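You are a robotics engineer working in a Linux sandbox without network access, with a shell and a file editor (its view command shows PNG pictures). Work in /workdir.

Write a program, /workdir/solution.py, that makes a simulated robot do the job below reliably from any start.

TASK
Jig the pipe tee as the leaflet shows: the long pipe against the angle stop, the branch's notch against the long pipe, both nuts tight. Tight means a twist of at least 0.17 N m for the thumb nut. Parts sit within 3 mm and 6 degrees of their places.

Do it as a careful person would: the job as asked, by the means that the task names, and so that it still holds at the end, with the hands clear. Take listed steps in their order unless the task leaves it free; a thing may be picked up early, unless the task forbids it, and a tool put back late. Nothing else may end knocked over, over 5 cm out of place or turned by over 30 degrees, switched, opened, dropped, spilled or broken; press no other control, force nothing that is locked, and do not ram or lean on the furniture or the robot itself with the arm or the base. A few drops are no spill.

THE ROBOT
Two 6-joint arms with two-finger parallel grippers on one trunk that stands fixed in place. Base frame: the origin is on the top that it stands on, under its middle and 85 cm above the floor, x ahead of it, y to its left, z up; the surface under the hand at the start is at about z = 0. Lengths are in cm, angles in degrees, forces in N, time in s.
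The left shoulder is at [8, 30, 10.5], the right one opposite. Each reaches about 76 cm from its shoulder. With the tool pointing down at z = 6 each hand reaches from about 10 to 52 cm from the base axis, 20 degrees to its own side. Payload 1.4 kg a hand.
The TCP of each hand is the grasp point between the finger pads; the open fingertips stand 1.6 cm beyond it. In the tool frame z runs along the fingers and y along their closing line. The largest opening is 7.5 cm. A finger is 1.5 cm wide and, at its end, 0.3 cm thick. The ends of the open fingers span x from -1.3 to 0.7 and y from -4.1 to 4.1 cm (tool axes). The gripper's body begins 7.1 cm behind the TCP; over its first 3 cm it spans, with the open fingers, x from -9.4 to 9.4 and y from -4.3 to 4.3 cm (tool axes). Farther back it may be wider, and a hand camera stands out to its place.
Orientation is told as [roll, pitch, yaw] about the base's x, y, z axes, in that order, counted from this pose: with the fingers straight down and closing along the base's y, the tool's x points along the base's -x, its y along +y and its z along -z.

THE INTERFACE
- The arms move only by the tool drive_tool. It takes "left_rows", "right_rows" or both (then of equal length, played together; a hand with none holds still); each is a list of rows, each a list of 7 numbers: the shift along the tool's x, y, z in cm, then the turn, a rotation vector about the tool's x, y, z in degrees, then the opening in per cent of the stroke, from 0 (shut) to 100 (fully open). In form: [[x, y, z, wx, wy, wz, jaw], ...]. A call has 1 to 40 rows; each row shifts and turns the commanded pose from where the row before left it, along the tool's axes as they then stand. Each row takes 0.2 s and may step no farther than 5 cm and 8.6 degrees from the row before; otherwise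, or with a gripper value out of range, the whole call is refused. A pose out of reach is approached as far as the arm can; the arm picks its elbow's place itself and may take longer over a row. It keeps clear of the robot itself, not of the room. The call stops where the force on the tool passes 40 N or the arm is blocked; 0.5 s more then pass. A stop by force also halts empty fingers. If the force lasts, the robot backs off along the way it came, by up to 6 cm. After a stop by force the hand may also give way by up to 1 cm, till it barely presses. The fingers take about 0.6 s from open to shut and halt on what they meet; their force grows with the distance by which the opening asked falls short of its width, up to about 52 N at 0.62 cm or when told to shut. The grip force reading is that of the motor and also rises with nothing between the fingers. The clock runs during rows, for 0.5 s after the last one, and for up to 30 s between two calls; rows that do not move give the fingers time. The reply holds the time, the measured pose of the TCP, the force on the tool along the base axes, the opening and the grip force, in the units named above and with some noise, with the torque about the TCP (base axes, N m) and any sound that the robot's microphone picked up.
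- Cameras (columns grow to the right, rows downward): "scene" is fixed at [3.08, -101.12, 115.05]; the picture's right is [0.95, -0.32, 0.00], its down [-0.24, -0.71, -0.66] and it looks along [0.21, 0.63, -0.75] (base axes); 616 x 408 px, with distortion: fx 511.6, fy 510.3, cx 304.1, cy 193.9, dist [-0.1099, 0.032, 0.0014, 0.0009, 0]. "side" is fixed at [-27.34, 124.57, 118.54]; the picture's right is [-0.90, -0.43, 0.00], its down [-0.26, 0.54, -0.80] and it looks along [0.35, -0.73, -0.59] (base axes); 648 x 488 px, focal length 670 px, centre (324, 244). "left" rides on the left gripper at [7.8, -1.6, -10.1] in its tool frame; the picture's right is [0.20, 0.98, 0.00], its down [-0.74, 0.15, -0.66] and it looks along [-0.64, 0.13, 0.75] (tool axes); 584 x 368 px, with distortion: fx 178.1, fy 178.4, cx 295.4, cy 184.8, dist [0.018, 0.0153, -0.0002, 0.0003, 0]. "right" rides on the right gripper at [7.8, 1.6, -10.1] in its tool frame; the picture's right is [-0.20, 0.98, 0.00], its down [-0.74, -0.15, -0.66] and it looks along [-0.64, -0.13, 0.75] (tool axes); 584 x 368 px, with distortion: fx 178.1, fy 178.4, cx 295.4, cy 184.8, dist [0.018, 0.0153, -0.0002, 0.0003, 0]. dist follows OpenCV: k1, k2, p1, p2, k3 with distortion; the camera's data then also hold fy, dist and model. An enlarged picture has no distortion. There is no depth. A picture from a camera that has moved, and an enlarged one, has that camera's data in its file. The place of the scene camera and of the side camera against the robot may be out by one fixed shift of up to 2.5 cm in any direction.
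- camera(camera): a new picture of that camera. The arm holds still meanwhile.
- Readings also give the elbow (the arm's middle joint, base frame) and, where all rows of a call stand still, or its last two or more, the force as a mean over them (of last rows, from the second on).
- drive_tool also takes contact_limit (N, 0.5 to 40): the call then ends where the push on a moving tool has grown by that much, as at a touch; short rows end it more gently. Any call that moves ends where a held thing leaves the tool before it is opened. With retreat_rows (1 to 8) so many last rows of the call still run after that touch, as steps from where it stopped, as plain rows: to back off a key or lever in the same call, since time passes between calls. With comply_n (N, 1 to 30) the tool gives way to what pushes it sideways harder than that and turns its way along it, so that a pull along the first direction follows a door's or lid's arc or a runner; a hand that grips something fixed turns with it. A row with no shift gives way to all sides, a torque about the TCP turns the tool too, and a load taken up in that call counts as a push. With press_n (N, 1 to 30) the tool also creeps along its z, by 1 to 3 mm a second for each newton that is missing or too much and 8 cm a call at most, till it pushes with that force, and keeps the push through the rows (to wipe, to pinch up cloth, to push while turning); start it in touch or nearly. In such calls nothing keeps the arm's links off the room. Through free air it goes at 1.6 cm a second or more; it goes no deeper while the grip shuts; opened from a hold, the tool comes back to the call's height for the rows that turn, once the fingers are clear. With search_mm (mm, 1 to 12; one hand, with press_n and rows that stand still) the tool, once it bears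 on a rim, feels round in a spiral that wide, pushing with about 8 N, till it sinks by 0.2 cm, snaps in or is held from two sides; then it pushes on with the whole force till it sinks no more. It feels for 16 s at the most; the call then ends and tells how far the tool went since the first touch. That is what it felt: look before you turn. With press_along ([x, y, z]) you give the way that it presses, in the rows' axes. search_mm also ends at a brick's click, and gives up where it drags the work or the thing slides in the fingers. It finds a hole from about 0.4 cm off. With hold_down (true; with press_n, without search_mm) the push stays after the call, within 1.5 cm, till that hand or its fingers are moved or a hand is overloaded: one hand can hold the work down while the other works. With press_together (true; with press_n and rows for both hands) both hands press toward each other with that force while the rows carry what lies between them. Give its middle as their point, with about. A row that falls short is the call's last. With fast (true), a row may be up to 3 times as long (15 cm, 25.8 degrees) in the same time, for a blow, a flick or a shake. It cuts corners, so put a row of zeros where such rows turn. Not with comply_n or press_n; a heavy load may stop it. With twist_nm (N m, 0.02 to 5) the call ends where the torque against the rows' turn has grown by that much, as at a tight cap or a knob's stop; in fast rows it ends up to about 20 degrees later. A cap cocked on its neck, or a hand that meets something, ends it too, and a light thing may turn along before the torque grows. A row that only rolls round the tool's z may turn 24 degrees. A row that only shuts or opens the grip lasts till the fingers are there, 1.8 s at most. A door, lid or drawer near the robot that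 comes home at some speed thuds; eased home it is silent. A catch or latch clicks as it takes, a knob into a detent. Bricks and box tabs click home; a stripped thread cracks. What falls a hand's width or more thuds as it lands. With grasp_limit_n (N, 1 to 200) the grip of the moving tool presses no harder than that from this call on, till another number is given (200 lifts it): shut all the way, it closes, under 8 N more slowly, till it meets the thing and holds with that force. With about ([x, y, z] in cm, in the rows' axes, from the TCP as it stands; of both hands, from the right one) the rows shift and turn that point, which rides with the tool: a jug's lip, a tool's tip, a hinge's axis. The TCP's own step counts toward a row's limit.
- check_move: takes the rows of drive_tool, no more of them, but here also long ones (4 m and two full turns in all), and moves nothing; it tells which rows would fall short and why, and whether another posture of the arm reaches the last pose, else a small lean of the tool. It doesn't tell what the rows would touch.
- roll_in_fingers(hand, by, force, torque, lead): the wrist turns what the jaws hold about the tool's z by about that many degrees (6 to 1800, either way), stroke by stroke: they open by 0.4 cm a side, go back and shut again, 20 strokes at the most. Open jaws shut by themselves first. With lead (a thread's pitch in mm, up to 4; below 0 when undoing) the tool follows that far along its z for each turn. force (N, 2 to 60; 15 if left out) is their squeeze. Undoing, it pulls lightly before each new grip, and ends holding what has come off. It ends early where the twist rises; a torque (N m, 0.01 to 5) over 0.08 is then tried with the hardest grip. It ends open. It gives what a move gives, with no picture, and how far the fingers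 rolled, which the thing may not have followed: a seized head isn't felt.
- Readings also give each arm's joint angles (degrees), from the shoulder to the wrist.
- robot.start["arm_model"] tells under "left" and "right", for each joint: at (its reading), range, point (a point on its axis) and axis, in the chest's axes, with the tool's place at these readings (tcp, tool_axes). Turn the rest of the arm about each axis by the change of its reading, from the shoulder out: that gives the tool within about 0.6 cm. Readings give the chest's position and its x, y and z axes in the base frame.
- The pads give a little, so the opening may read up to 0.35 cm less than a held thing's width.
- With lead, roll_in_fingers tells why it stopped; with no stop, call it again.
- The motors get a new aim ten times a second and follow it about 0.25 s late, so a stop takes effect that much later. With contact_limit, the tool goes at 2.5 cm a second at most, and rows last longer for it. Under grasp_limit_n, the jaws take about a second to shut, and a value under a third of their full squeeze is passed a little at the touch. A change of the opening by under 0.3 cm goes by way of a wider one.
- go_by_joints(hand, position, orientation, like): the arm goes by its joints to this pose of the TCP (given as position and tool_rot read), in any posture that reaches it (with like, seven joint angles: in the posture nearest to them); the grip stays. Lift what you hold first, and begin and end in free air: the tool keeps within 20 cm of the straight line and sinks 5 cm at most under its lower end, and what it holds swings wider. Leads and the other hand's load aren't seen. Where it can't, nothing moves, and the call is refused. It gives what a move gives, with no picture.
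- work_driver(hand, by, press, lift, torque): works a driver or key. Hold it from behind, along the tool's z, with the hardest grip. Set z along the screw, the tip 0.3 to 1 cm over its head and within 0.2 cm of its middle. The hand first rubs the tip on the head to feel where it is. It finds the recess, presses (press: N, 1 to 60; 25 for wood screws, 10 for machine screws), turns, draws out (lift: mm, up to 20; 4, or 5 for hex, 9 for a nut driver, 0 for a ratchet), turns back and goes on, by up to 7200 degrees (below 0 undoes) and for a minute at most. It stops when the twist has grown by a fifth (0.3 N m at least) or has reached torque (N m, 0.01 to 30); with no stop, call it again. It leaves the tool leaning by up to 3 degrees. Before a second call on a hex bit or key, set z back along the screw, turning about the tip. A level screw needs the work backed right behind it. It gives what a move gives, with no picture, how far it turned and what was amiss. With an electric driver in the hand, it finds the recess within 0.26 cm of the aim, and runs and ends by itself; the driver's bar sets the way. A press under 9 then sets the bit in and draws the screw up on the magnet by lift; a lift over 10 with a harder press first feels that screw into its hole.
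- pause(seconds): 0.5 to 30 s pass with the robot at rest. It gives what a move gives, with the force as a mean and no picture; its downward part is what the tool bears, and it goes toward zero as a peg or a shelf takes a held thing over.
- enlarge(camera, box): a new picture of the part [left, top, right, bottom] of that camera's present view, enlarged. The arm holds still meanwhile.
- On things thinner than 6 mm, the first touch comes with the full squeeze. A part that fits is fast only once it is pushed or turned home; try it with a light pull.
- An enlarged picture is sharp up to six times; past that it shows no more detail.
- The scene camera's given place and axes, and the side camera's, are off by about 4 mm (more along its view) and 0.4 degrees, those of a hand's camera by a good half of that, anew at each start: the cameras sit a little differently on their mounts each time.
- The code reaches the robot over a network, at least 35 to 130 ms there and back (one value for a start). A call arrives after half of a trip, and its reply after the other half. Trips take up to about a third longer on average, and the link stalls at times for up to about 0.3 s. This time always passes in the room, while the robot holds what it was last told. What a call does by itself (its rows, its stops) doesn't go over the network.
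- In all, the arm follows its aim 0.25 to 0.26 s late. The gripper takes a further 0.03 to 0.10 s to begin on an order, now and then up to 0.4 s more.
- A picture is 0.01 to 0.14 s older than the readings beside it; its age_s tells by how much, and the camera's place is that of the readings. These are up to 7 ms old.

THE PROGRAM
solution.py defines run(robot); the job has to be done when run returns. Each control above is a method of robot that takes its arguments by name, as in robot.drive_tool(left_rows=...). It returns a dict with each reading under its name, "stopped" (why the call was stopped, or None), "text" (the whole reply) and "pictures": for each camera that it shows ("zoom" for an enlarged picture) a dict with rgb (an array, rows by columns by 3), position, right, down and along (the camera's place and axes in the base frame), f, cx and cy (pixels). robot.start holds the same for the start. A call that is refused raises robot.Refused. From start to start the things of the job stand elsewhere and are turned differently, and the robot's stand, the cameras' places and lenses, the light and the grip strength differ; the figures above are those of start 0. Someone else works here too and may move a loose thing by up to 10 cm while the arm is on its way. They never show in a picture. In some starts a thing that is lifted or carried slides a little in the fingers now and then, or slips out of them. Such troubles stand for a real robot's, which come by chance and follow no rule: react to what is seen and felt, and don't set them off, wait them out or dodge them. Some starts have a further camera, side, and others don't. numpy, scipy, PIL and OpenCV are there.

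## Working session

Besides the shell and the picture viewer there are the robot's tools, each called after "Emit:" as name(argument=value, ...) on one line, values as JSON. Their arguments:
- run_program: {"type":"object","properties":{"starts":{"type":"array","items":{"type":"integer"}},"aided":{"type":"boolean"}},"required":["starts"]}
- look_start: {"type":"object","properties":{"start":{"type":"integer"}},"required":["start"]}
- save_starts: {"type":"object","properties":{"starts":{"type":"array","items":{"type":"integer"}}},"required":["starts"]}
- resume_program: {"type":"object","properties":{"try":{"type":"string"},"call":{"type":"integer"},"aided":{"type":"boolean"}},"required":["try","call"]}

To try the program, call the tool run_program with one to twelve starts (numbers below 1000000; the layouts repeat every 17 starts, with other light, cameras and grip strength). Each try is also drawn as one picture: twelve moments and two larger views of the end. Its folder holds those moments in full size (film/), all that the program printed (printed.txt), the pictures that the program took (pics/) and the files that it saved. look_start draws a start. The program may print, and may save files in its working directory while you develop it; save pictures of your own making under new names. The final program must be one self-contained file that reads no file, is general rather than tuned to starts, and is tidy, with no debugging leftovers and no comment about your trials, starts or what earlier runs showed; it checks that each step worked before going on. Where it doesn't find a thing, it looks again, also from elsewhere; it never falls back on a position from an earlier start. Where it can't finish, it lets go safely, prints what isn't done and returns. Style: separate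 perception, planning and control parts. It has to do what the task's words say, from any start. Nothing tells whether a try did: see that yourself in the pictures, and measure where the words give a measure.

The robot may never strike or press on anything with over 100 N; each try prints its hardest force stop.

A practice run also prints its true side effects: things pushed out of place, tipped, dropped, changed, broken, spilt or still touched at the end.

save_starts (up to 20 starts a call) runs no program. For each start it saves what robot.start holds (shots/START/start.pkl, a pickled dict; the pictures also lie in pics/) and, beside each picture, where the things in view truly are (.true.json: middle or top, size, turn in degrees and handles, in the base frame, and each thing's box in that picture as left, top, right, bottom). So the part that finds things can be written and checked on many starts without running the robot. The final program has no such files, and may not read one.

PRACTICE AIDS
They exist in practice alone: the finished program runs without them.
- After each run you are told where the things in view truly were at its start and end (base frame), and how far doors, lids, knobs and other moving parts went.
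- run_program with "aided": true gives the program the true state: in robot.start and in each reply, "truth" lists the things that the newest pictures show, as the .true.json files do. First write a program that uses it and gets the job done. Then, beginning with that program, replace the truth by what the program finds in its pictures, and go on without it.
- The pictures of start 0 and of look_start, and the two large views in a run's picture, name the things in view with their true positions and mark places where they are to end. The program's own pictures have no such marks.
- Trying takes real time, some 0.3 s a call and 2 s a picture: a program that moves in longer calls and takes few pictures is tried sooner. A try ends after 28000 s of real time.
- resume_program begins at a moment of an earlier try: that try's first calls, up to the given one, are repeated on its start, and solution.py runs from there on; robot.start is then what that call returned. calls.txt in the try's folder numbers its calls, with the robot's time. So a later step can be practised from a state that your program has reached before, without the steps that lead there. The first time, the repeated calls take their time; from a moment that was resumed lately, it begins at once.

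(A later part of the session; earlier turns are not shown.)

Emit:
run_program(starts=[35,36,37,38,39,40,41,42,44,46,48,50], aided=true)

```text
start 35: the program did not end by itself; ended at 119 s after 64 calls; force stops 0; side effects: none; picture: runs/016_start35/film.png
truly, at the start (base frame, cm): vee block middle [39.6, 47.2, 3.0], turned -79.0 degrees; vee block middle [33.7, 46.0, 3.0], turned -79.0 degrees; vee block middle [27.8, 44.9, 3.0], turned -79.0 degrees; angle stop middle [21.8, 45.2, 4.4], turned 104.0 degrees; locking pin middle [19.3, 24.2, 2.8], turned -166.0 degrees; locking pin middle [36.4, 24.0, 2.8], turned 154.0 degrees; long pipe middle [28.2, -19.9, 3.3], turned -78.0 degrees; notched branch pipe middle [36.0, -28.0, 3.3], turned -78.0 degrees; bridge clamp middle [31.4, -36.1, 1.0], turned 8.0 degrees; thumb nut middle [31.6, 36.9, 2.9], turned -150.0 degrees; thumb nut middle [23.9, 33.4, 2.9], turned -79.0 degrees; emergency stop knob middle [9.0, 68.4, 8.2], slid to 0.0 (shut 0.0, open 0.7); pipe board middle [29.3, -24.9, 1.2], turned -78.0 degrees; gas nozzle middle [51.3, -47.8, 2.7], turned -30.0 degrees; tooling board middle [32.1, 41.1, 1.1], turned -79.0 degrees; steel test strip middle [28.0, -49.0, 0.3], turned -87.0 degrees
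truly, at the end (base frame, cm): vee block middle [39.6, 47.2, 3.0], turned -79.0 degrees; vee block middle [33.7, 46.0, 3.0], turned -79.0 degrees; vee block middle [27.8, 44.9, 3.0], turned -79.0 degrees; angle stop middle [21.8, 45.2, 4.4], turned 104.0 degrees; locking pin middle [19.3, 24.2, 2.8], turned -166.0 degrees; locking pin middle [36.4, 24.0, 2.8], turned 154.0 degrees; long pipe middle [28.2, -19.9, 3.3], turned -78.0 degrees; notched branch pipe middle [36.0, -28.0, 3.3], turned -78.0 degrees; bridge clamp middle [31.4, -36.1, 1.0], turned 8.0 degrees; thumb nut middle [31.6, 36.9, 2.9], turned -150.0 degrees; thumb nut middle [23.9, 33.4, 2.9], turned -79.0 degrees; tooling board middle [32.1, 41.1, 1.1], turned -79.0 degrees; steel test strip middle [28.0, -49.0, 0.3], turned -87.0 degrees; steel test strip middle [27.5, -65.0, 0.3], turned -95.0 degrees; pipe board middle [29.3, -24.9, 1.2], turned -78.0 degrees; axis carriage middle [61.1, 73.0, 17.1], slid to 0.0 (shut 0.0, open 130.0)
truly, parts that move: emergency stop knob slides from 0 (shut) to 7 (open) mm: 0 at the start, 0 to 0 on the way, 0 at the end; axis far button slides from 0 (shut) to 4 (open) mm: -0 at the start, -0 to -0 on the way, -0 at the end; axis carriage slides from 0 (shut) to 1300 (open) mm: 0 at the start, 0 to 0 on the way, 0 at the end

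start 36: the program did not end by itself; ended at 124 s after 66 calls; force stops 0; side effects: none; picture: runs/016_start36/film.png
truly, at the start (base frame, cm): vee block middle [39.6, 34.2, 3.0], turned -90.0 degrees; vee block middle [33.6, 34.2, 3.0], turned -90.0 degrees; vee block middle [27.6, 34.3, 3.0], turned -90.0 degrees; angle stop middle [21.2, 34.3, 4.4], turned -90.0 degrees; locking pin middle [35.3, 40.7, 2.8], turned 10.0 degrees; locking pin middle [24.0, 42.8, 2.8], turned 177.0 degrees; long pipe middle [27.2, -25.0, 3.3], turned -80.0 degrees; notched branch pipe middle [34.6, -33.4, 3.3], turned -80.0 degrees; bridge clamp middle [32.3, -41.5, 1.8], turned -39.0 degrees; thumb nut middle [36.9, 25.7, 2.9], turned 166.0 degrees; thumb nut middle [20.2, 21.1, 2.9], turned -73.0 degrees; pipe board middle [28.1, -30.0, 1.2], turned -80.0 degrees; emergency stop knob middle [9.0, 63.4, 8.2], slid to 0.0 (shut 0.0, open 0.7); tooling board middle [31.1, 29.7, 1.1], turned -90.0 degrees; gas nozzle middle [51.3, -52.8, 2.7], turned -30.0 degrees; hollow metal block middle [59.2, -10.9, 5.6], turned -90.0 degrees
truly, at the end (base frame, cm): vee block middle [39.6, 34.2, 3.0], turned -90.0 degrees; vee block middle [33.6, 34.2, 3.0], turned -90.0 degrees; vee block middle [27.6, 34.3, 3.0], turned -90.0 degrees; angle stop middle [21.2, 34.3, 4.4], turned -90.0 degrees; locking pin middle [35.3, 40.7, 2.8], turned 10.0 degrees; locking pin middle [24.0, 42.8, 2.8], turned 177.0 degrees; long pipe middle [27.2, -25.0, 3.3], turned -80.0 degrees; notched branch pipe middle [34.6, -33.4, 3.3], turned -80.0 degrees; bridge clamp middle [32.3, -41.5, 1.8], turned -39.0 degrees; thumb nut middle [36.9, 25.7, 2.9], turned 166.0 degrees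; thumb nut middle [20.2, 21.1, 2.9], turned -73.0 degrees; tooling board middle [31.1, 29.7, 1.1], turned -90.0 degrees; steel test strip middle [28.0, -54.0, 0.3], turned -87.0 degrees; pipe board middle [28.1, -30.0, 1.2], turned -80.0 degrees; emergency stop knob middle [9.0, 63.4, 8.2], slid to 0.0 (shut 0.0, open 0.7); fixture plate middle [32.5, 1.0, 5.3], turned -90.0 degrees
truly, parts that move: emergency stop knob slides from 0 (shut) to 7 (open) mm: 0 at the start, 0 to 0 on the way, 0 at the end; axis far button slides from 0 (shut) to 4 (open) mm: -0 at the start, -0 to -0 on the way, -0 at the end; axis home button slides from 0 (shut) to 4 (open) mm: -0 at the start, -0 to -0 on the way, -0 at the end

start 37: the program did not end by itself; ended at 123 s after 64 calls; force stops 0; side effects: none; picture: runs/016_start37/film.png
truly, at the start (base frame, cm): vee block middle [38.3, 22.7, 3.0], turned -107.0 degrees; vee block middle [32.5, 24.5, 3.0], turned -107.0 degrees; vee block middle [26.8, 26.2, 3.0], turned -107.0 degrees; angle stop middle [20.6, 28.0, 4.4], turned -107.0 degrees; locking pin middle [35.2, 12.7, 3.2], turned -107.0 degrees; locking pin middle [29.5, 14.4, 3.2], turned -107.0 degrees; long pipe middle [32.0, -37.3, 3.3], turned -97.0 degrees; notched branch pipe middle [36.7, -47.4, 3.3], turned -97.0 degrees; bridge clamp middle [19.3, -47.7, 2.6], turned -77.0 degrees; thumb nut middle [23.9, 13.9, 2.9], turned 66.0 degrees; thumb nut middle [17.5, 21.4, 2.9], turned 20.0 degrees; tooling board middle [28.8, 20.9, 1.1], turned -107.0 degrees; pipe board middle [31.4, -42.3, 1.2], turned -97.0 degrees; hollow metal block middle [59.2, -20.9, 5.6], turned -90.0 degrees; fixture plate middle [32.5, -9.0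, 5.3], turned -90.0 degrees; steel base plate middle [59.4, -20.8, 0.4], turned -90.0 degrees
truly, at the end (base frame, cm): vee block middle [38.3, 22.7, 3.0], turned -107.0 degrees; vee block middle [32.5, 24.5, 3.0], turned -107.0 degrees; vee block middle [26.8, 26.2, 3.0], turned -107.0 degrees; angle stop middle [20.6, 28.0, 4.4], turned -107.0 degrees; locking pin middle [35.2, 12.7, 3.2], turned -107.0 degrees; locking pin middle [29.5, 14.4, 3.2], turned -107.0 degrees; long pipe middle [32.0, -37.3, 3.3], turned -97.0 degrees; notched branch pipe middle [36.7, -47.4, 3.3], turned -97.0 degrees; bridge clamp middle [19.3, -47.7, 2.6], turned -77.0 degrees; thumb nut middle [23.9, 13.9, 2.9], turned 66.0 degrees; thumb nut middle [17.5, 21.4, 2.9], turned 20.0 degrees; tooling board middle [28.8, 20.9, 1.1], turned -107.0 degrees; pipe board middle [31.4, -42.3, 1.2], turned -97.0 degrees; steel test strip middle [28.0, -64.0, 0.3], turned -87.0 degrees; axis carriage middle [61.1, 58.0, 17.1], slid to 0.0 (shut 0.0, open 130.0); fixture plate middle [32.5, -9.0, 5.3], turned -90.0 degrees
truly, parts that move: axis carriage slides from 0 (shut) to 1300 (open) mm: 0 at the start, 0 to 0 on the way, 0 at the end; emergency stop knob slides from 0 (shut) to 7 (open) mm: 0 at the start, 0 to 0 on the way, 0 at the end; axis far button slides from 0 (shut) to 4 (open) mm: -0 at the start, -0 to -0 on the way, -0 at the end; axis home button slides from 0 (shut) to 4 (open) mm: -0 at the start, -0 to -0 on the way, -0 at the end

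start 38: the program did not end by itself; ended at 162 s after 76 calls; force stops 0; side effects: none; picture: runs/016_start38/film.png
truly, at the start (base frame, cm): vee block middle [38.3, 27.8, 3.0], turned -99.0 degrees; vee block middle [30.9, 9.6, 2.1], turned 8.0 degrees; vee block middle [26.5, 29.7, 3.0], turned -99.0 degrees; angle stop middle [20.2, 30.7, 4.4], turned -99.0 degrees; locking pin middle [39.2, 10.3, 2.8], turned -164.0 degrees; locking pin middle [19.3, 0.6, 2.8], turned -29.0 degrees; long pipe middle [31.7, -38.3, 3.3], turned -93.0 degrees; notched branch pipe middle [37.1, -48.1, 3.3], turned -93.0 degrees; bridge clamp middle [18.0, -46.8, 1.8], turned -32.0 degrees; thumb nut middle [32.1, 22.0, 2.9], turned 156.0 degrees; thumb nut middle [18.2, 22.4, 2.9], turned 135.0 degrees; tooling board middle [29.2, 24.7, 1.1], turned -99.0 degrees; pipe board middle [31.4, -43.4, 1.2], turned -93.0 degrees; hollow metal block middle [59.2, -20.9, 5.6], turned -90.0 degrees; fixture plate middle [32.5, -9.0, 5.3], turned -90.0 degrees; steel base plate middle [59.4, -20.8, 0.4], turned -90.0 degrees
truly, at the end (base frame, cm): vee block middle [38.3, 27.8, 3.0], turned -99.0 degrees; vee block middle [30.9, 9.6, 2.1], turned 8.0 degrees; vee block middle [26.5, 29.7, 3.0], turned -99.0 degrees; angle stop middle [20.2, 30.7, 4.4], turned -99.0 degrees; locking pin middle [39.2, 10.3, 2.8], turned -164.0 degrees; locking pin middle [19.3, 0.6, 2.8], turned -29.0 degrees; long pipe middle [31.7, -38.3, 3.3], turned -93.0 degrees; notched branch pipe middle [37.1, -48.1, 3.3], turned -93.0 degrees; bridge clamp middle [18.0, -46.8, 1.8], turned -32.0 degrees; thumb nut middle [32.1, 22.0, 2.9], turned 156.0 degrees; thumb nut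 middle [18.2, 22.4, 2.9], turned 135.0 degrees; tooling board middle [29.2, 24.7, 1.1], turned -99.0 degrees; emergency stop knob middle [9.0, 53.4, 8.2], slid to 0.0 (shut 0.0, open 0.7); pipe board middle [31.4, -43.4, 1.2], turned -93.0 degrees; steel test strip middle [28.0, -64.0, 0.3], turned -87.0 degrees; axis far button middle [3.5, 61.2, 6.0], slid to -0.0 (shut 0.0, open 0.4)
truly, parts that move: axis carriage slides from 0 (shut) to 1300 (open) mm: 0 at the start, 0 to 0 on the way, 0 at the end; emergency stop knob slides from 0 (shut) to 7 (open) mm: 0 at the start, 0 to 0 on the way, 0 at the end; axis far button slides from 0 (shut) to 4 (open) mm: -0 at the start, -0 to -0 on the way, -0 at the end; axis home button slides from 0 (shut) to 4 (open) mm: -0 at the start, -0 to -0 on the way, -0 at the end

start 39: the program did not end by itself; ended at 126 s after 64 calls; force stops 0; side effects: none; picture: runs/016_start39/film.png
truly, at the start (base frame, cm): vee block middle [38.3, 55.7, 3.0], turned -86.0 degrees; vee block middle [32.4, 63.8, 2.1], turned 4.0 degrees; vee block middle [26.3, 54.9, 3.0], turned -86.0 degrees; angle stop middle [19.9, 54.4, 4.4], turned -86.0 degrees; locking pin middle [21.8, 61.1, 2.8], turned -178.0 degrees; locking pin middle [19.3, 34.2, 2.8], turned 65.0 degrees; long pipe middle [33.8, -3.1, 3.3], turned -93.0 degrees; notched branch pipe middle [39.3, -12.9, 3.3], turned -93.0 degrees; bridge clamp middle [19.9, -9.1, 1.8], turned -144.0 degrees; thumb nut middle [26.1, 47.2, 2.9], turned 73.0 degrees; thumb nut middle [19.9, 44.5, 2.9], turned -169.0 degrees; gas nozzle middle [51.3, -32.8, 2.7], turned -30.0 degrees; steel test strip middle [28.0, -34.0, 0.3], turned -87.0 degrees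; emergency stop knob middle [9.0, 83.4, 8.2], slid to 0.0 (shut 0.0, open 0.7); pipe board middle [33.6, -8.2, 1.2], turned -93.0 degrees; steel test strip middle [27.5, -50.0, 0.3], turned -95.0 degrees
truly, at the end (base frame, cm): vee block middle [38.3, 55.7, 3.0], turned -86.0 degrees; vee block middle [32.4, 63.8, 2.1], turned 4.0 degrees; vee block middle [26.3, 54.9, 3.0], turned -86.0 degrees; angle stop middle [19.9, 54.4, 4.4], turned -86.0 degrees; locking pin middle [21.8, 61.1, 2.8], turned -178.0 degrees; locking pin middle [19.3, 34.2, 2.8], turned 65.0 degrees; long pipe middle [33.8, -3.1, 3.3], turned -93.0 degrees; notched branch pipe middle [39.3, -12.9, 3.3], turned -93.0 degrees; bridge clamp middle [19.9, -9.1, 1.8], turned -144.0 degrees; thumb nut middle [26.1, 47.2, 2.9], turned 73.0 degrees; thumb nut middle [19.9, 44.5, 2.9], turned -169.0 degrees; tooling board middle [30.1, 50.6, 1.1], turned -86.0 degrees; steel test strip middle [27.5, -50.0, 0.3], turned -95.0 degrees; emergency stop knob middle [9.0, 83.4, 8.2], slid to 0.0 (shut 0.0, open 0.7); axis far button middle [3.5, 91.2, 6.0], slid to -0.0 (shut 0.0, open 0.4); fixture plate middle [32.5, 21.0, 5.3], turned -90.0 degrees
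truly, parts that move: emergency stop knob slides from 0 (shut) to 7 (open) mm: 0 at the start, 0 to 0 on the way, 0 at the end; axis far button slides from 0 (shut) to 4 (open) mm: -0 at the start, -0 to -0 on the way, -0 at the end; torch trigger slides from 0 (shut) to 3 (open) mm: -0 at the start, -0 to -0 on the way, -0 at the end

start 40: the program ran to its end; ended at 581 s after 324 calls; force stops 0; side effects: none; picture: runs/016_start40/film.png
truly, at the start (base frame, cm): vee block middle [41.0, 31.0, 3.0], turned -90.0 degrees; vee block middle [35.0, 31.0, 3.0], turned -90.0 degrees; vee block middle [27.5, 42.3, 1.4], turned 176.0 degrees; angle stop middle [22.6, 31.0, 4.4], turned -90.0 degrees; locking pin middle [41.0, 20.5, 3.2], turned -90.0 degrees; locking pin middle [36.8, 38.2, 2.8], turned 179.0 degrees; long pipe middle [26.2, -30.3, 3.3], turned -94.0 degrees; notched branch pipe middle [31.5, -40.1, 3.3], turned -94.0 degrees; bridge clamp middle [19.4, -45.2, 1.8], turned -124.0 degrees; thumb nut middle [32.6, 24.0, 2.9], turned 69.0 degrees; thumb nut middle [29.8, 19.0, 2.9], turned 23.0 degrees; tooling board middle [32.5, 26.5, 1.1], turned -90.0 degrees; pipe board middle [25.9, -35.3, 1.2], turned -94.0 degrees; hollow metal block middle [59.2, -15.9, 5.6], turned -90.0 degrees; steel base plate middle [59.4, -15.8, 0.4], turned -90.0 degrees; fixture plate middle [32.5, -4.0, 5.3], turned -90.0 degrees
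truly, at the end (base frame, cm): vee block middle [37.5, 3.5, 3.9], turned 0.0 degrees; vee block middle [31.3, -4.8, 4.4], turned -21.0 degrees; vee block middle [27.5, 42.3, 1.4], turned 176.0 degrees; angle stop middle [37.5, 8.1, 5.3], turned -1.0 degrees; locking pin middle [40.0, 8.5, 4.4], turned -92.0 degrees; locking pin middle [35.0, 8.5, 4.4], turned 176.0 degrees; long pipe middle [26.2, -30.3, 3.3], turned -94.0 degrees; notched branch pipe middle [31.5, -40.1, 3.3], turned -94.0 degrees; bridge clamp middle [19.4, -45.2, 1.8], turned -124.0 degrees; thumb nut middle [32.6, 24.0, 2.9], turned 69.0 degrees; thumb nut middle [29.8, 19.0, 2.9], turned 24.0 degrees; fixture plate middle [32.5, -4.0, 5.3], turned -90.0 degrees; knurled fixture pin middle [55.0, 0.0, 0.9], turned -90.0 degrees; flat fixture stop middle [55.0, -2.2, 0.6], turned -90.0 degrees; knurled fixture pin middle [55.0, -5.0, 0.9], turned -19.0 degrees; tooling board middle [32.5, 26.5, 1.1], turned -90.0 degrees
truly, parts that move: emergency stop knob slides from 0 (shut) to 7 (open) mm: 0 at the start, 0 to 0 on the way, 0 at the end; axis far button slides from 0 (shut) to 4 (open) mm: -0 at the start, -0 to -0 on the way, -0 at the end; axis home button slides from 0 (shut) to 4 (open) mm: -0 at the start, -0 to -0 on the way, -0 at the end; axis carriage slides from 0 (shut) to 1300 (open) mm: 0 at the start, 0 to 0 on the way, 0 at the end
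oks.py", line 47, in note
    if L['troubles']>json.load(open('/workdir/dev/cfg.json')).get('troubles',3): raise RuntimeError('too many troubles')
                                                                                 ^^^^^^^^^^^^^^^^^^^^^^^^^^^^^^^^^^^^^^^
RuntimeError: too many troubles

real 919.5286979675293 cpu 150.236483969

start 41: the program did not end by itself; ended at 117 s after 64 calls; force stops 0; side effects: none; picture: runs/016_start41/film.png
truly, at the start (base frame, cm): vee block middle [35.6, 49.3, 3.0], turned -89.0 degrees; vee block middle [29.6, 49.1, 3.0], turned -89.0 degrees; vee block middle [23.6, 49.0, 3.0], turned -89.0 degrees; angle stop middle [17.2, 48.9, 4.4], turned -89.0 degrees; locking pin middle [39.7, 29.4, 2.8], turned 61.0 degrees; locking pin middle [18.0, 18.4, 2.8], turned -57.0 degrees; long pipe middle [32.8, -15.0, 3.3], turned -89.0 degrees; notched branch pipe middle [39.0, -24.3, 3.3], turned -89.0 degrees; bridge clamp middle [26.3, -32.5, 1.3], turned 75.0 degrees; thumb nut middle [23.8, 38.5, 2.9], turned -89.0 degrees; thumb nut middle [19.3, 39.0, 2.9], turned -172.0 degrees; pipe board middle [33.0, -20.1, 1.2], turned -89.0 degrees; tooling board middle [27.2, 44.6, 1.1], turned -89.0 degrees; gas nozzle middle [51.3, -42.8, 2.7], turned -30.0 degrees; emergency stop knob middle [9.0, 73.4, 8.2], slid to 0.0 (shut 0.0, open 0.7); steel test strip middle [28.0, -44.0, 0.3], turned -87.0 degrees
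truly, at the end (base frame, cm): vee block middle [35.6, 49.3, 3.0], turned -89.0 degrees; vee block middle [29.6, 49.1, 3.0], turned -89.0 degrees; vee block middle [23.6, 49.0, 3.0], turned -89.0 degrees; angle stop middle [17.2, 48.9, 4.4], turned -89.0 degrees; locking pin middle [39.7, 29.4, 2.8], turned 61.0 degrees; locking pin middle [18.0, 18.4, 2.8], turned -57.0 degrees; long pipe middle [32.8, -15.0, 3.3], turned -89.0 degrees; notched branch pipe middle [39.0, -24.3, 3.3], turned -89.0 degrees; bridge clamp middle [26.3, -32.5, 1.3], turned 75.0 degrees; thumb nut middle [23.8, 38.5, 2.9], turned -89.0 degrees; thumb nut middle [19.3, 39.0, 2.9], turned -172.0 degrees; tooling board middle [27.2, 44.6, 1.1], turned -89.0 degrees; emergency stop knob middle [9.0, 73.4, 8.2], slid to 0.0 (shut 0.0, open 0.7); steel test strip middle [28.0, -44.0, 0.3], turned -87.0 degrees; steel test strip middle [27.5, -60.0, 0.3], turned -95.0 degrees; axis far button middle [3.5, 81.2, 6.0], slid to -0.0 (shut 0.0, open 0.4)
truly, parts that move: emergency stop knob slides from 0 (shut) to 7 (open) mm: 0 at the start, 0 to 0 on the way, 0 at the end; axis far button slides from 0 (shut) to 4 (open) mm: -0 at the start, -0 to -0 on the way, -0 at the end

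start 42: the program ran to its end; ended at 577 s after 303 calls; force stops 0; side effects: tee vee0 is still touched; picture: runs/016_start42/film.png
truly, at the start (base frame, cm): vee block middle [37.7, 36.4, 1.4], turned 172.0 degrees; vee block middle [35.0, 26.0, 3.0], turned -90.0 degrees; vee block middle [27.2, 33.6, 2.1], turned -177.0 degrees; angle stop middle [22.6, 26.0, 4.4], turned -90.0 degrees; locking pin middle [34.3, 10.2, 2.8], turned 8.0 degrees; locking pin middle [19.3, 9.3, 2.8], turned -154.0 degrees; long pipe middle [34.0, -33.7, 3.3], turned -88.0 degrees; notched branch pipe middle [40.2, -43.0, 3.3], turned -88.0 degrees; bridge clamp middle [20.7, -42.8, 1.8], turned 36.0 degrees; thumb nut middle [31.0, 18.1, 2.9], turned -158.0 degrees; thumb nut middle [23.1, 17.4, 2.9], turned -139.0 degrees; pipe board middle [34.2, -38.8, 1.2], turned -88.0 degrees; tooling board middle [32.5, 21.5, 1.1], turned -90.0 degrees; hollow metal block middle [59.2, -20.9, 5.6], turned -90.0 degrees; fixture plate middle [32.5, -9.0, 5.3], turned -90.0 degrees; steel base plate middle [59.4, -20.8, 0.4], turned -90.0 degrees
truly, at the end (base frame, cm): vee block middle [24.5, -8.8, 7.8], turned -150.0 degrees; vee block middle [37.5, -1.5, 3.9], turned 0.0 degrees; vee block middle [37.5, -21.5, 3.9], turned 180.0 degrees; angle stop middle [37.5, 3.1, 5.3], turned -1.0 degrees; locking pin middle [35.0, 3.5, 4.4], turned 8.0 degrees; locking pin middle [40.0, 3.5, 4.4], turned -53.0 degrees; long pipe middle [34.0, -33.7, 3.3], turned -88.0 degrees; notched branch pipe middle [40.2, -43.0, 3.3], turned -88.0 degrees; bridge clamp middle [20.7, -42.8, 1.8], turned 36.0 degrees; thumb nut middle [31.0, 18.1, 2.9], turned -158.0 degrees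; thumb nut middle [23.1, 17.4, 2.9], turned -139.0 degrees; fixture plate middle [32.5, -9.0, 5.3], turned -90.0 degrees; knurled fixture pin middle [55.0, -10.0, 0.9], turned -19.0 degrees; tooling board middle [32.5, 21.5, 1.1], turned -90.0 degrees; knurled fixture pin middle [55.0, -5.0, 0.9], turned -90.0 degrees; flat fixture stop middle [55.0, -7.2, 0.6], turned -90.0 degrees
truly, parts that move: axis carriage slides from 0 (shut) to 1300 (open) mm: 0 at the start, 0 to 0 on the way, 0 at the end; emergency stop knob slides from 0 (shut) to 7 (open) mm: 0 at the start, 0 to 0 on the way, 0 at the end; axis far button slides from 0 (shut) to 4 (open) mm: -0 at the start, -0 to -0 on the way, -0 at the end; axis home button slides from 0 (shut) to 4 (open) mm: -0 at the start, -0 to -0 on the way, -0 at the end
oks.py", line 47, in note
    if L['troubles']>json.load(open('/workdir/dev/cfg.json')).get('troubles',3): raise RuntimeError('too many troubles')
                                                                                 ^^^^^^^^^^^^^^^^^^^^^^^^^^^^^^^^^^^^^^^
RuntimeError: too many troubles

real 852.9014065265656 cpu 116.603782754

start 44: the program did not end by itself; ended at 86 s after 40 calls; force stops 0; side effects: none; picture: runs/016_start44/film.png
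truly, at the start (base frame, cm): vee block middle [38.9, 73.0, 3.0], turned -72.0 degrees; vee block middle [33.2, 71.2, 3.0], turned -72.0 degrees; vee block middle [27.5, 69.3, 3.0], turned -72.0 degrees; angle stop middle [21.4, 67.4, 4.4], turned -72.0 degrees; locking pin middle [30.6, 54.0, 2.8], turned 118.0 degrees; locking pin middle [38.7, 48.8, 2.8], turned -178.0 degrees; long pipe middle [23.9, 5.8, 3.3], turned -79.0 degrees; notched branch pipe middle [31.5, -2.4, 3.3], turned -79.0 degrees; bridge clamp middle [18.6, -10.0, 1.8], turned 101.0 degrees; thumb nut middle [34.4, 64.2, 2.9], turned -43.0 degrees; thumb nut middle [25.0, 57.5, 2.9], turned -72.0 degrees; gas nozzle middle [51.3, -22.8, 2.7], turned -30.0 degrees; steel test strip middle [28.0, -24.0, 0.3], turned -87.0 degrees; steel test strip middle [27.5, -40.0, 0.3], turned -95.0 degrees; welding torch middle [54.9, -43.3, 2.7], turned -30.0 degrees; torch trigger middle [43.9, -53.5, 5.3], slid to -0.0 (shut 0.0, open 0.3)
truly, at the end (base frame, cm): vee block middle [38.9, 73.0, 3.0], turned -72.0 degrees; vee block middle [33.2, 71.2, 3.0], turned -72.0 degrees; vee block middle [27.5, 69.3, 3.0], turned -72.0 degrees; angle stop middle [21.4, 67.4, 4.4], turned -72.0 degrees; locking pin middle [30.6, 54.0, 2.8], turned 118.0 degrees; locking pin middle [38.7, 48.8, 2.8], turned -178.0 degrees; long pipe middle [23.9, 5.8, 3.3], turned -79.0 degrees; notched branch pipe middle [31.5, -2.4, 3.3], turned -79.0 degrees; bridge clamp middle [18.6, -10.0, 1.8], turned 101.0 degrees; thumb nut middle [34.4, 64.2, 2.9], turned -43.0 degrees; thumb nut middle [25.0, 57.5, 2.9], turned -72.0 degrees; tooling board middle [32.2, 66.1, 1.1], turned -72.0 degrees; steel test strip middle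 [27.5, -40.0, 0.3], turned -95.0 degrees; fixture plate middle [32.5, 31.0, 5.3], turned -90.0 degrees; steel test strip middle [28.0, -24.0, 0.3], turned -87.0 degrees; torch trigger middle [43.9, -53.5, 5.3], slid to -0.0 (shut 0.0, open 0.3)
truly, parts that move: torch trigger slides from 0 (shut) to 3 (open) mm: -0 at the start, -0 to -0 on the way, -0 at the end; emergency stop knob slides from 0 (shut) to 7 (open) mm: 0 at the start, 0 to 0 on the way, 0 at the end; axis far button slides from 0 (shut) to 4 (open) mm: -0 at the start, -0 to -0 on the way, -0 at the end

start 46: the program ran to its end; ended at 674 s after 335 calls; force stops 0; side effects: none; picture: runs/016_start46/film.png
truly, at the start (base frame, cm): vee block middle [36.0, 26.5, 3.0], turned -94.0 degrees; vee block middle [30.0, 26.9, 3.0], turned -94.0 degrees; vee block middle [20.9, 10.1, 2.1], turned 158.0 degrees; angle stop middle [18.6, 25.9, 4.4], turned 77.0 degrees; locking pin middle [36.3, 9.5, 2.8], turned -87.0 degrees; locking pin middle [25.8, 11.3, 2.8], turned 76.0 degrees; long pipe middle [30.3, -34.7, 3.3], turned -106.0 degrees; notched branch pipe middle [33.4, -45.4, 3.3], turned -106.0 degrees; bridge clamp middle [32.8, -26.5, 1.1], turned -17.0 degrees; thumb nut middle [25.3, 17.5, 2.9], turned 13.0 degrees; thumb nut middle [18.0, 18.7, 2.9], turned 89.0 degrees; tooling board middle [27.2, 22.6, 1.1], turned -94.0 degrees; pipe board middle [28.9, -39.6, 1.2], turned -106.0 degrees; hollow metal block middle [59.2, -20.9, 5.6], turned -90.0 degrees; fixture plate middle [32.5, -9.0, 5.3], turned -90.0 degrees; steel base plate middle [59.4, -20.8, 0.4], turned -90.0 degrees
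truly, at the end (base frame, cm): vee block middle [30.2, -7.2, 5.1], turned -25.0 degrees; vee block middle [30.0, 26.9, 3.0], turned -94.0 degrees; vee block middle [16.9, 7.3, 1.4], turned 159.0 degrees; angle stop middle [37.5, 3.1, 5.3], turned 0.0 degrees; locking pin middle [35.0, 3.5, 4.4], turned -56.0 degrees; locking pin middle [40.0, 3.5, 4.4], turned -71.0 degrees; long pipe middle [30.3, -34.7, 3.3], turned -106.0 degrees; notched branch pipe middle [33.4, -45.4, 3.3], turned -106.0 degrees; bridge clamp middle [32.8, -26.5, 1.1], turned -17.0 degrees; thumb nut middle [25.3, 17.5, 2.9], turned 13.0 degrees; thumb nut middle [18.0, 18.7, 2.9], turned 89.0 degrees; fixture plate middle [32.5, -9.0, 5.3], turned -90.0 degrees; pipe board middle [28.9, -39.6, 1.2], turned -106.0 degrees; tooling board middle [27.2, 22.6, 1.1], turned -94.0 degrees; knurled fixture pin middle [55.0, -5.0, 0.9], turned -90.0 degrees; flat fixture stop middle [55.0, -7.2, 0.6], turned -90.0 degrees
truly, parts that move: axis carriage slides from 0 (shut) to 1300 (open) mm: 0 at the start, 0 to 0 on the way, 0 at the end; emergency stop knob slides from 0 (shut) to 7 (open) mm: 0 at the start, 0 to 0 on the way, 0 at the end; axis far button slides from 0 (shut) to 4 (open) mm: -0 at the start, -0 to -0 on the way, -0 at the end; axis home button slides from 0 (shut) to 4 (open) mm: -0 at the start, -0 to -0 on the way, -0 at the end
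oks.py", line 47, in note
    if L['troubles']>json.load(open('/workdir/dev/cfg.json')).get('troubles',3): raise RuntimeError('too many troubles')
                                                                                 ^^^^^^^^^^^^^^^^^^^^^^^^^^^^^^^^^^^^^^^
RuntimeError: too many troubles

real 941.4014129638672 cpu 145.118274994

start 48: the program ran to its end; ended at 396 s after 153 calls; force stops 0; side effects: none; picture: runs/016_start48/film.png
truly, at the start (base frame, cm): vee block middle [41.0, 41.0, 3.0], turned -90.0 degrees; vee block middle [35.0, 41.0, 3.0], turned -90.0 degrees; vee block middle [29.0, 41.0, 3.0], turned -90.0 degrees; angle stop middle [22.6, 41.0, 4.4], turned -90.0 degrees; locking pin middle [34.6, 24.2, 2.8], turned -68.0 degrees; locking pin middle [18.4, 30.6, 2.8], turned -57.0 degrees; long pipe middle [29.2, -19.0, 3.3], turned -90.0 degrees; notched branch pipe middle [35.1, -28.5, 3.3], turned -90.0 degrees; bridge clamp middle [30.9, -35.2, 1.0], turned 180.0 degrees; thumb nut middle [27.3, 28.9, 2.9], turned -41.0 degrees; thumb nut middle [23.0, 30.5, 2.9], turned -90.0 degrees; tooling board middle [32.5, 36.5, 1.1], turned -90.0 degrees; pipe board middle [29.2, -24.1, 1.2], turned -90.0 degrees; gas nozzle middle [51.3, -47.8, 2.7], turned -30.0 degrees; steel test strip middle [28.0, -49.0, 0.3], turned -87.0 degrees; fixture plate middle [32.5, 6.0, 5.3], turned -90.0 degrees
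truly, at the end (base frame, cm): vee block middle [41.0, 41.0, 3.0], turned -90.0 degrees; vee block middle [35.0, 41.0, 3.0], turned -90.0 degrees; vee block middle [29.0, 41.0, 3.0], turned -90.0 degrees; angle stop middle [37.5, 18.1, 5.3], turned 0.0 degrees; locking pin middle [40.0, 18.5, 4.4], turned -8.0 degrees; locking pin middle [35.0, 18.5, 4.4], turned 78.0 degrees; long pipe middle [29.2, -19.0, 3.3], turned -90.0 degrees; notched branch pipe middle [35.1, -28.5, 3.3], turned -90.0 degrees; bridge clamp middle [30.9, -35.2, 1.0], turned 180.0 degrees; thumb nut middle [27.3, 28.9, 2.9], turned -40.0 degrees; thumb nut middle [23.0, 30.5, 2.9], turned -90.0 degrees; fixture plate middle [32.5, 6.0, 5.3], turned -90.0 degrees; steel test strip middle [28.0, -49.0, 0.3], turned -87.0 degrees; tooling board middle [32.5, 36.5, 1.1], turned -90.0 degrees; knurled fixture pin middle [55.0, 10.0, 0.9], turned -90.0 degrees; flat fixture stop middle [55.0, 7.8, 0.6], turned -90.0 degrees
truly, parts that move: emergency stop knob slides from 0 (shut) to 7 (open) mm: 0 at the start, 0 to 0 on the way, 0 at the end; axis far button slides from 0 (shut) to 4 (open) mm: -0 at the start, -0 to -0 on the way, -0 at the end
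oks.py", line 47, in note
    if L['troubles']>json.load(open('/workdir/dev/cfg.json')).get('troubles',3): raise RuntimeError('too many troubles')
                                                                                 ^^^^^^^^^^^^^^^^^^^^^^^^^^^^^^^^^^^^^^^
RuntimeError: too many troubles

real 748.0239448547363 cpu 216.953557867

start 50: the program did not end by itself; ended at 88 s after 42 calls; force stops 0; side effects: none; picture: runs/016_start50/film.png
truly, at the start (base frame, cm): vee block middle [31.1, 83.9, 2.1], turned 168.0 degrees; vee block middle [35.0, 76.0, 3.0], turned -90.0 degrees; vee block middle [29.0, 76.0, 3.0], turned -90.0 degrees; angle stop middle [22.6, 76.0, 4.4], turned -90.0 degrees; locking pin middle [25.4, 60.1, 2.8], turned 84.0 degrees; locking pin middle [35.0, 65.5, 3.2], turned -90.0 degrees; long pipe middle [23.3, 16.3, 3.3], turned -76.0 degrees; notched branch pipe middle [31.2, 8.4, 3.3], turned -76.0 degrees; bridge clamp middle [11.6, 2.6, 1.0], turned 98.0 degrees; thumb nut middle [29.0, 65.5, 2.9], turned -90.0 degrees; thumb nut middle [23.0, 65.5, 2.9], turned -90.0 degrees; welding torch middle [54.9, -33.3, 2.7], turned -30.0 degrees; torch trigger middle [43.9, -43.5, 5.3], slid to -0.0 (shut 0.0, open 0.3); fixture plate middle [32.5, 41.0, 5.3], turned -90.0 degrees; steel test strip middle [27.5, -30.0, 0.3], turned -95.0 degrees; hollow metal block middle [59.2, 29.1, 5.6], turned -90.0 degrees
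truly, at the end (base frame, cm): vee block middle [31.1, 83.9, 2.1], turned 168.0 degrees; vee block middle [35.0, 76.0, 3.0], turned -90.0 degrees; vee block middle [29.0, 76.0, 3.0], turned -90.0 degrees; angle stop middle [22.6, 76.0, 4.4], turned -90.0 degrees; locking pin middle [25.4, 60.1, 2.8], turned 84.0 degrees; locking pin middle [35.0, 65.5, 3.2], turned -90.0 degrees; long pipe middle [23.3, 16.3, 3.3], turned -76.0 degrees; notched branch pipe middle [31.2, 8.4, 3.3], turned -76.0 degrees; bridge clamp middle [11.6, 2.6, 1.0], turned 98.0 degrees; thumb nut middle [29.0, 65.5, 2.9], turned -90.0 degrees; thumb nut middle [23.0, 65.5, 2.9], turned -90.0 degrees; tooling board middle [32.5, 71.5, 1.1], turned -90.0 degrees; steel test strip middle [27.5, -30.0, 0.3], turned -95.0 degrees; fixture plate middle [32.5, 41.0, 5.3], turned -90.0 degrees; torch trigger middle [43.9, -43.5, 5.3], slid to -0.0 (shut 0.0, open 0.3); emergency stop knob middle [9.0, 103.4, 8.2], slid to 0.0 (shut 0.0, open 0.7)
truly, parts that move: torch trigger slides from 0 (shut) to 3 (open) mm: -0 at the start, -0 to -0 on the way, -0 at the end; emergency stop knob slides from 0 (shut) to 7 (open) mm: 0 at the start, 0 to 0 on the way, 0 at the end
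```

```bash
cd /workdir; free -m; cat /sys/fs/cgroup/memory.max /sys/fs/cgroup/memory.peak /sys/fs/cgroup/memory.events 2>&1; for s in 35 36 38 44; do tail -n 2 runs/016_start$s/log.txt | cut -c1-200; cat runs/016_start$s/printed.txt | tail -3; done; ps aux --sort=-rss | head -5; df -h /workdir | tail -1
```

```text
               total        used        free      shared  buff/cache   available
Mem:            3984         333        3635          13         236        3651
Swap:              0           0           0
cat: /sys/fs/cgroup/memory.max: No such file or directory
cat: /sys/fs/cgroup/memory.peak: No such file or directory
cat: /sys/fs/cgroup/memory.events: No such file or directory
[64 119s 328r] guess thumb nut 0.7144215972352634 0.69 [23.97 33.15  2.96]
[64 119s 338r] guess long pipe 0.6479126726432393 0.64 [ 29.48 -20.38   3.19]
[66 124s 332r] guess thumb nut 0.4356389796483124 0.21 [ 28.73 -41.36   6.5 ]
[66 124s 341r] guess long pipe 0.6652355522815319 0.71 [ 26.26 -26.09   3.33]
[76 162s 362r] guess thumb nut 0.732360702863544 0.6 [32.28 22.95  2.88]
[76 162s 367r] guess long pipe 0.6541591186076403 0.62 [ 32.   -37.52   3.23]
[40 86s 275r] guess thumb nut 0.6810159629597339 0.62 [34.35 66.    3.2 ]
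[40 86s 281r] guess long pipe 0.6113842898122055 0.66 [23.48  7.61  3.42]
USER       PID %CPU %MEM    VSZ   RSS TTY      STAT START   TIME COMMAND
root         1  0.3  0.3  65900 13792 ?        S<Ll 04:44   0:47 /process_api --firecracker-init --addr 0.0.0.0:2024 --max-ws-buffer-size 32768 --block-local-connections --log-vsock-port 5002 --control-vsock-port 5001 --listen-vsock-port 2024 --tcp-readiness-only --auth-required
agent     6464  0.0  0.1   7112  4236 ?        R    08:46   0:00 ps aux --sort=-rss
agent     6442  0.0  0.0   6276  3516 ?        S    08:46   0:00 bash /dev/fd/3
/dev/vda        252G  2.6G   79G   4% /
```

```bash
cd /workdir; ls; wc -l src/*.py; ls runs | tail -30; free -m; nproc
```

```text
dev
pics
runs
shots
solution.py
src
src_old
start0
   212 src/a_geometry.py
   157 src/b_shapes.py
   344 src/c_parts.py
   229 src/d_vision.py
    64 src/e_calibration.py
   273 src/f_search.py
   173 src/g_planning.py
   146 src/h_routes.py
   222 src/i_control.py
   167 src/j_skills.py
   142 src/k_job.py
  2129 total
009_start26
009_start27
009_start28
009_start29
009_start30
009_start31
009_start32
009_start33
009_start4
009_start5
009_start6
010_start0
010_start13
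011_start0
012_start0
013_start0
014_start0
015_start0
016_start35
016_start36
016_start37
016_start38
016_start39
016_start40
016_start41
016_start42
016_start44
016_start46
016_start48
016_start50
               total        used        free      shared  buff/cache   available
Mem:            3984         335        3633          13         236        3649
Swap:              0           0           0
2
```

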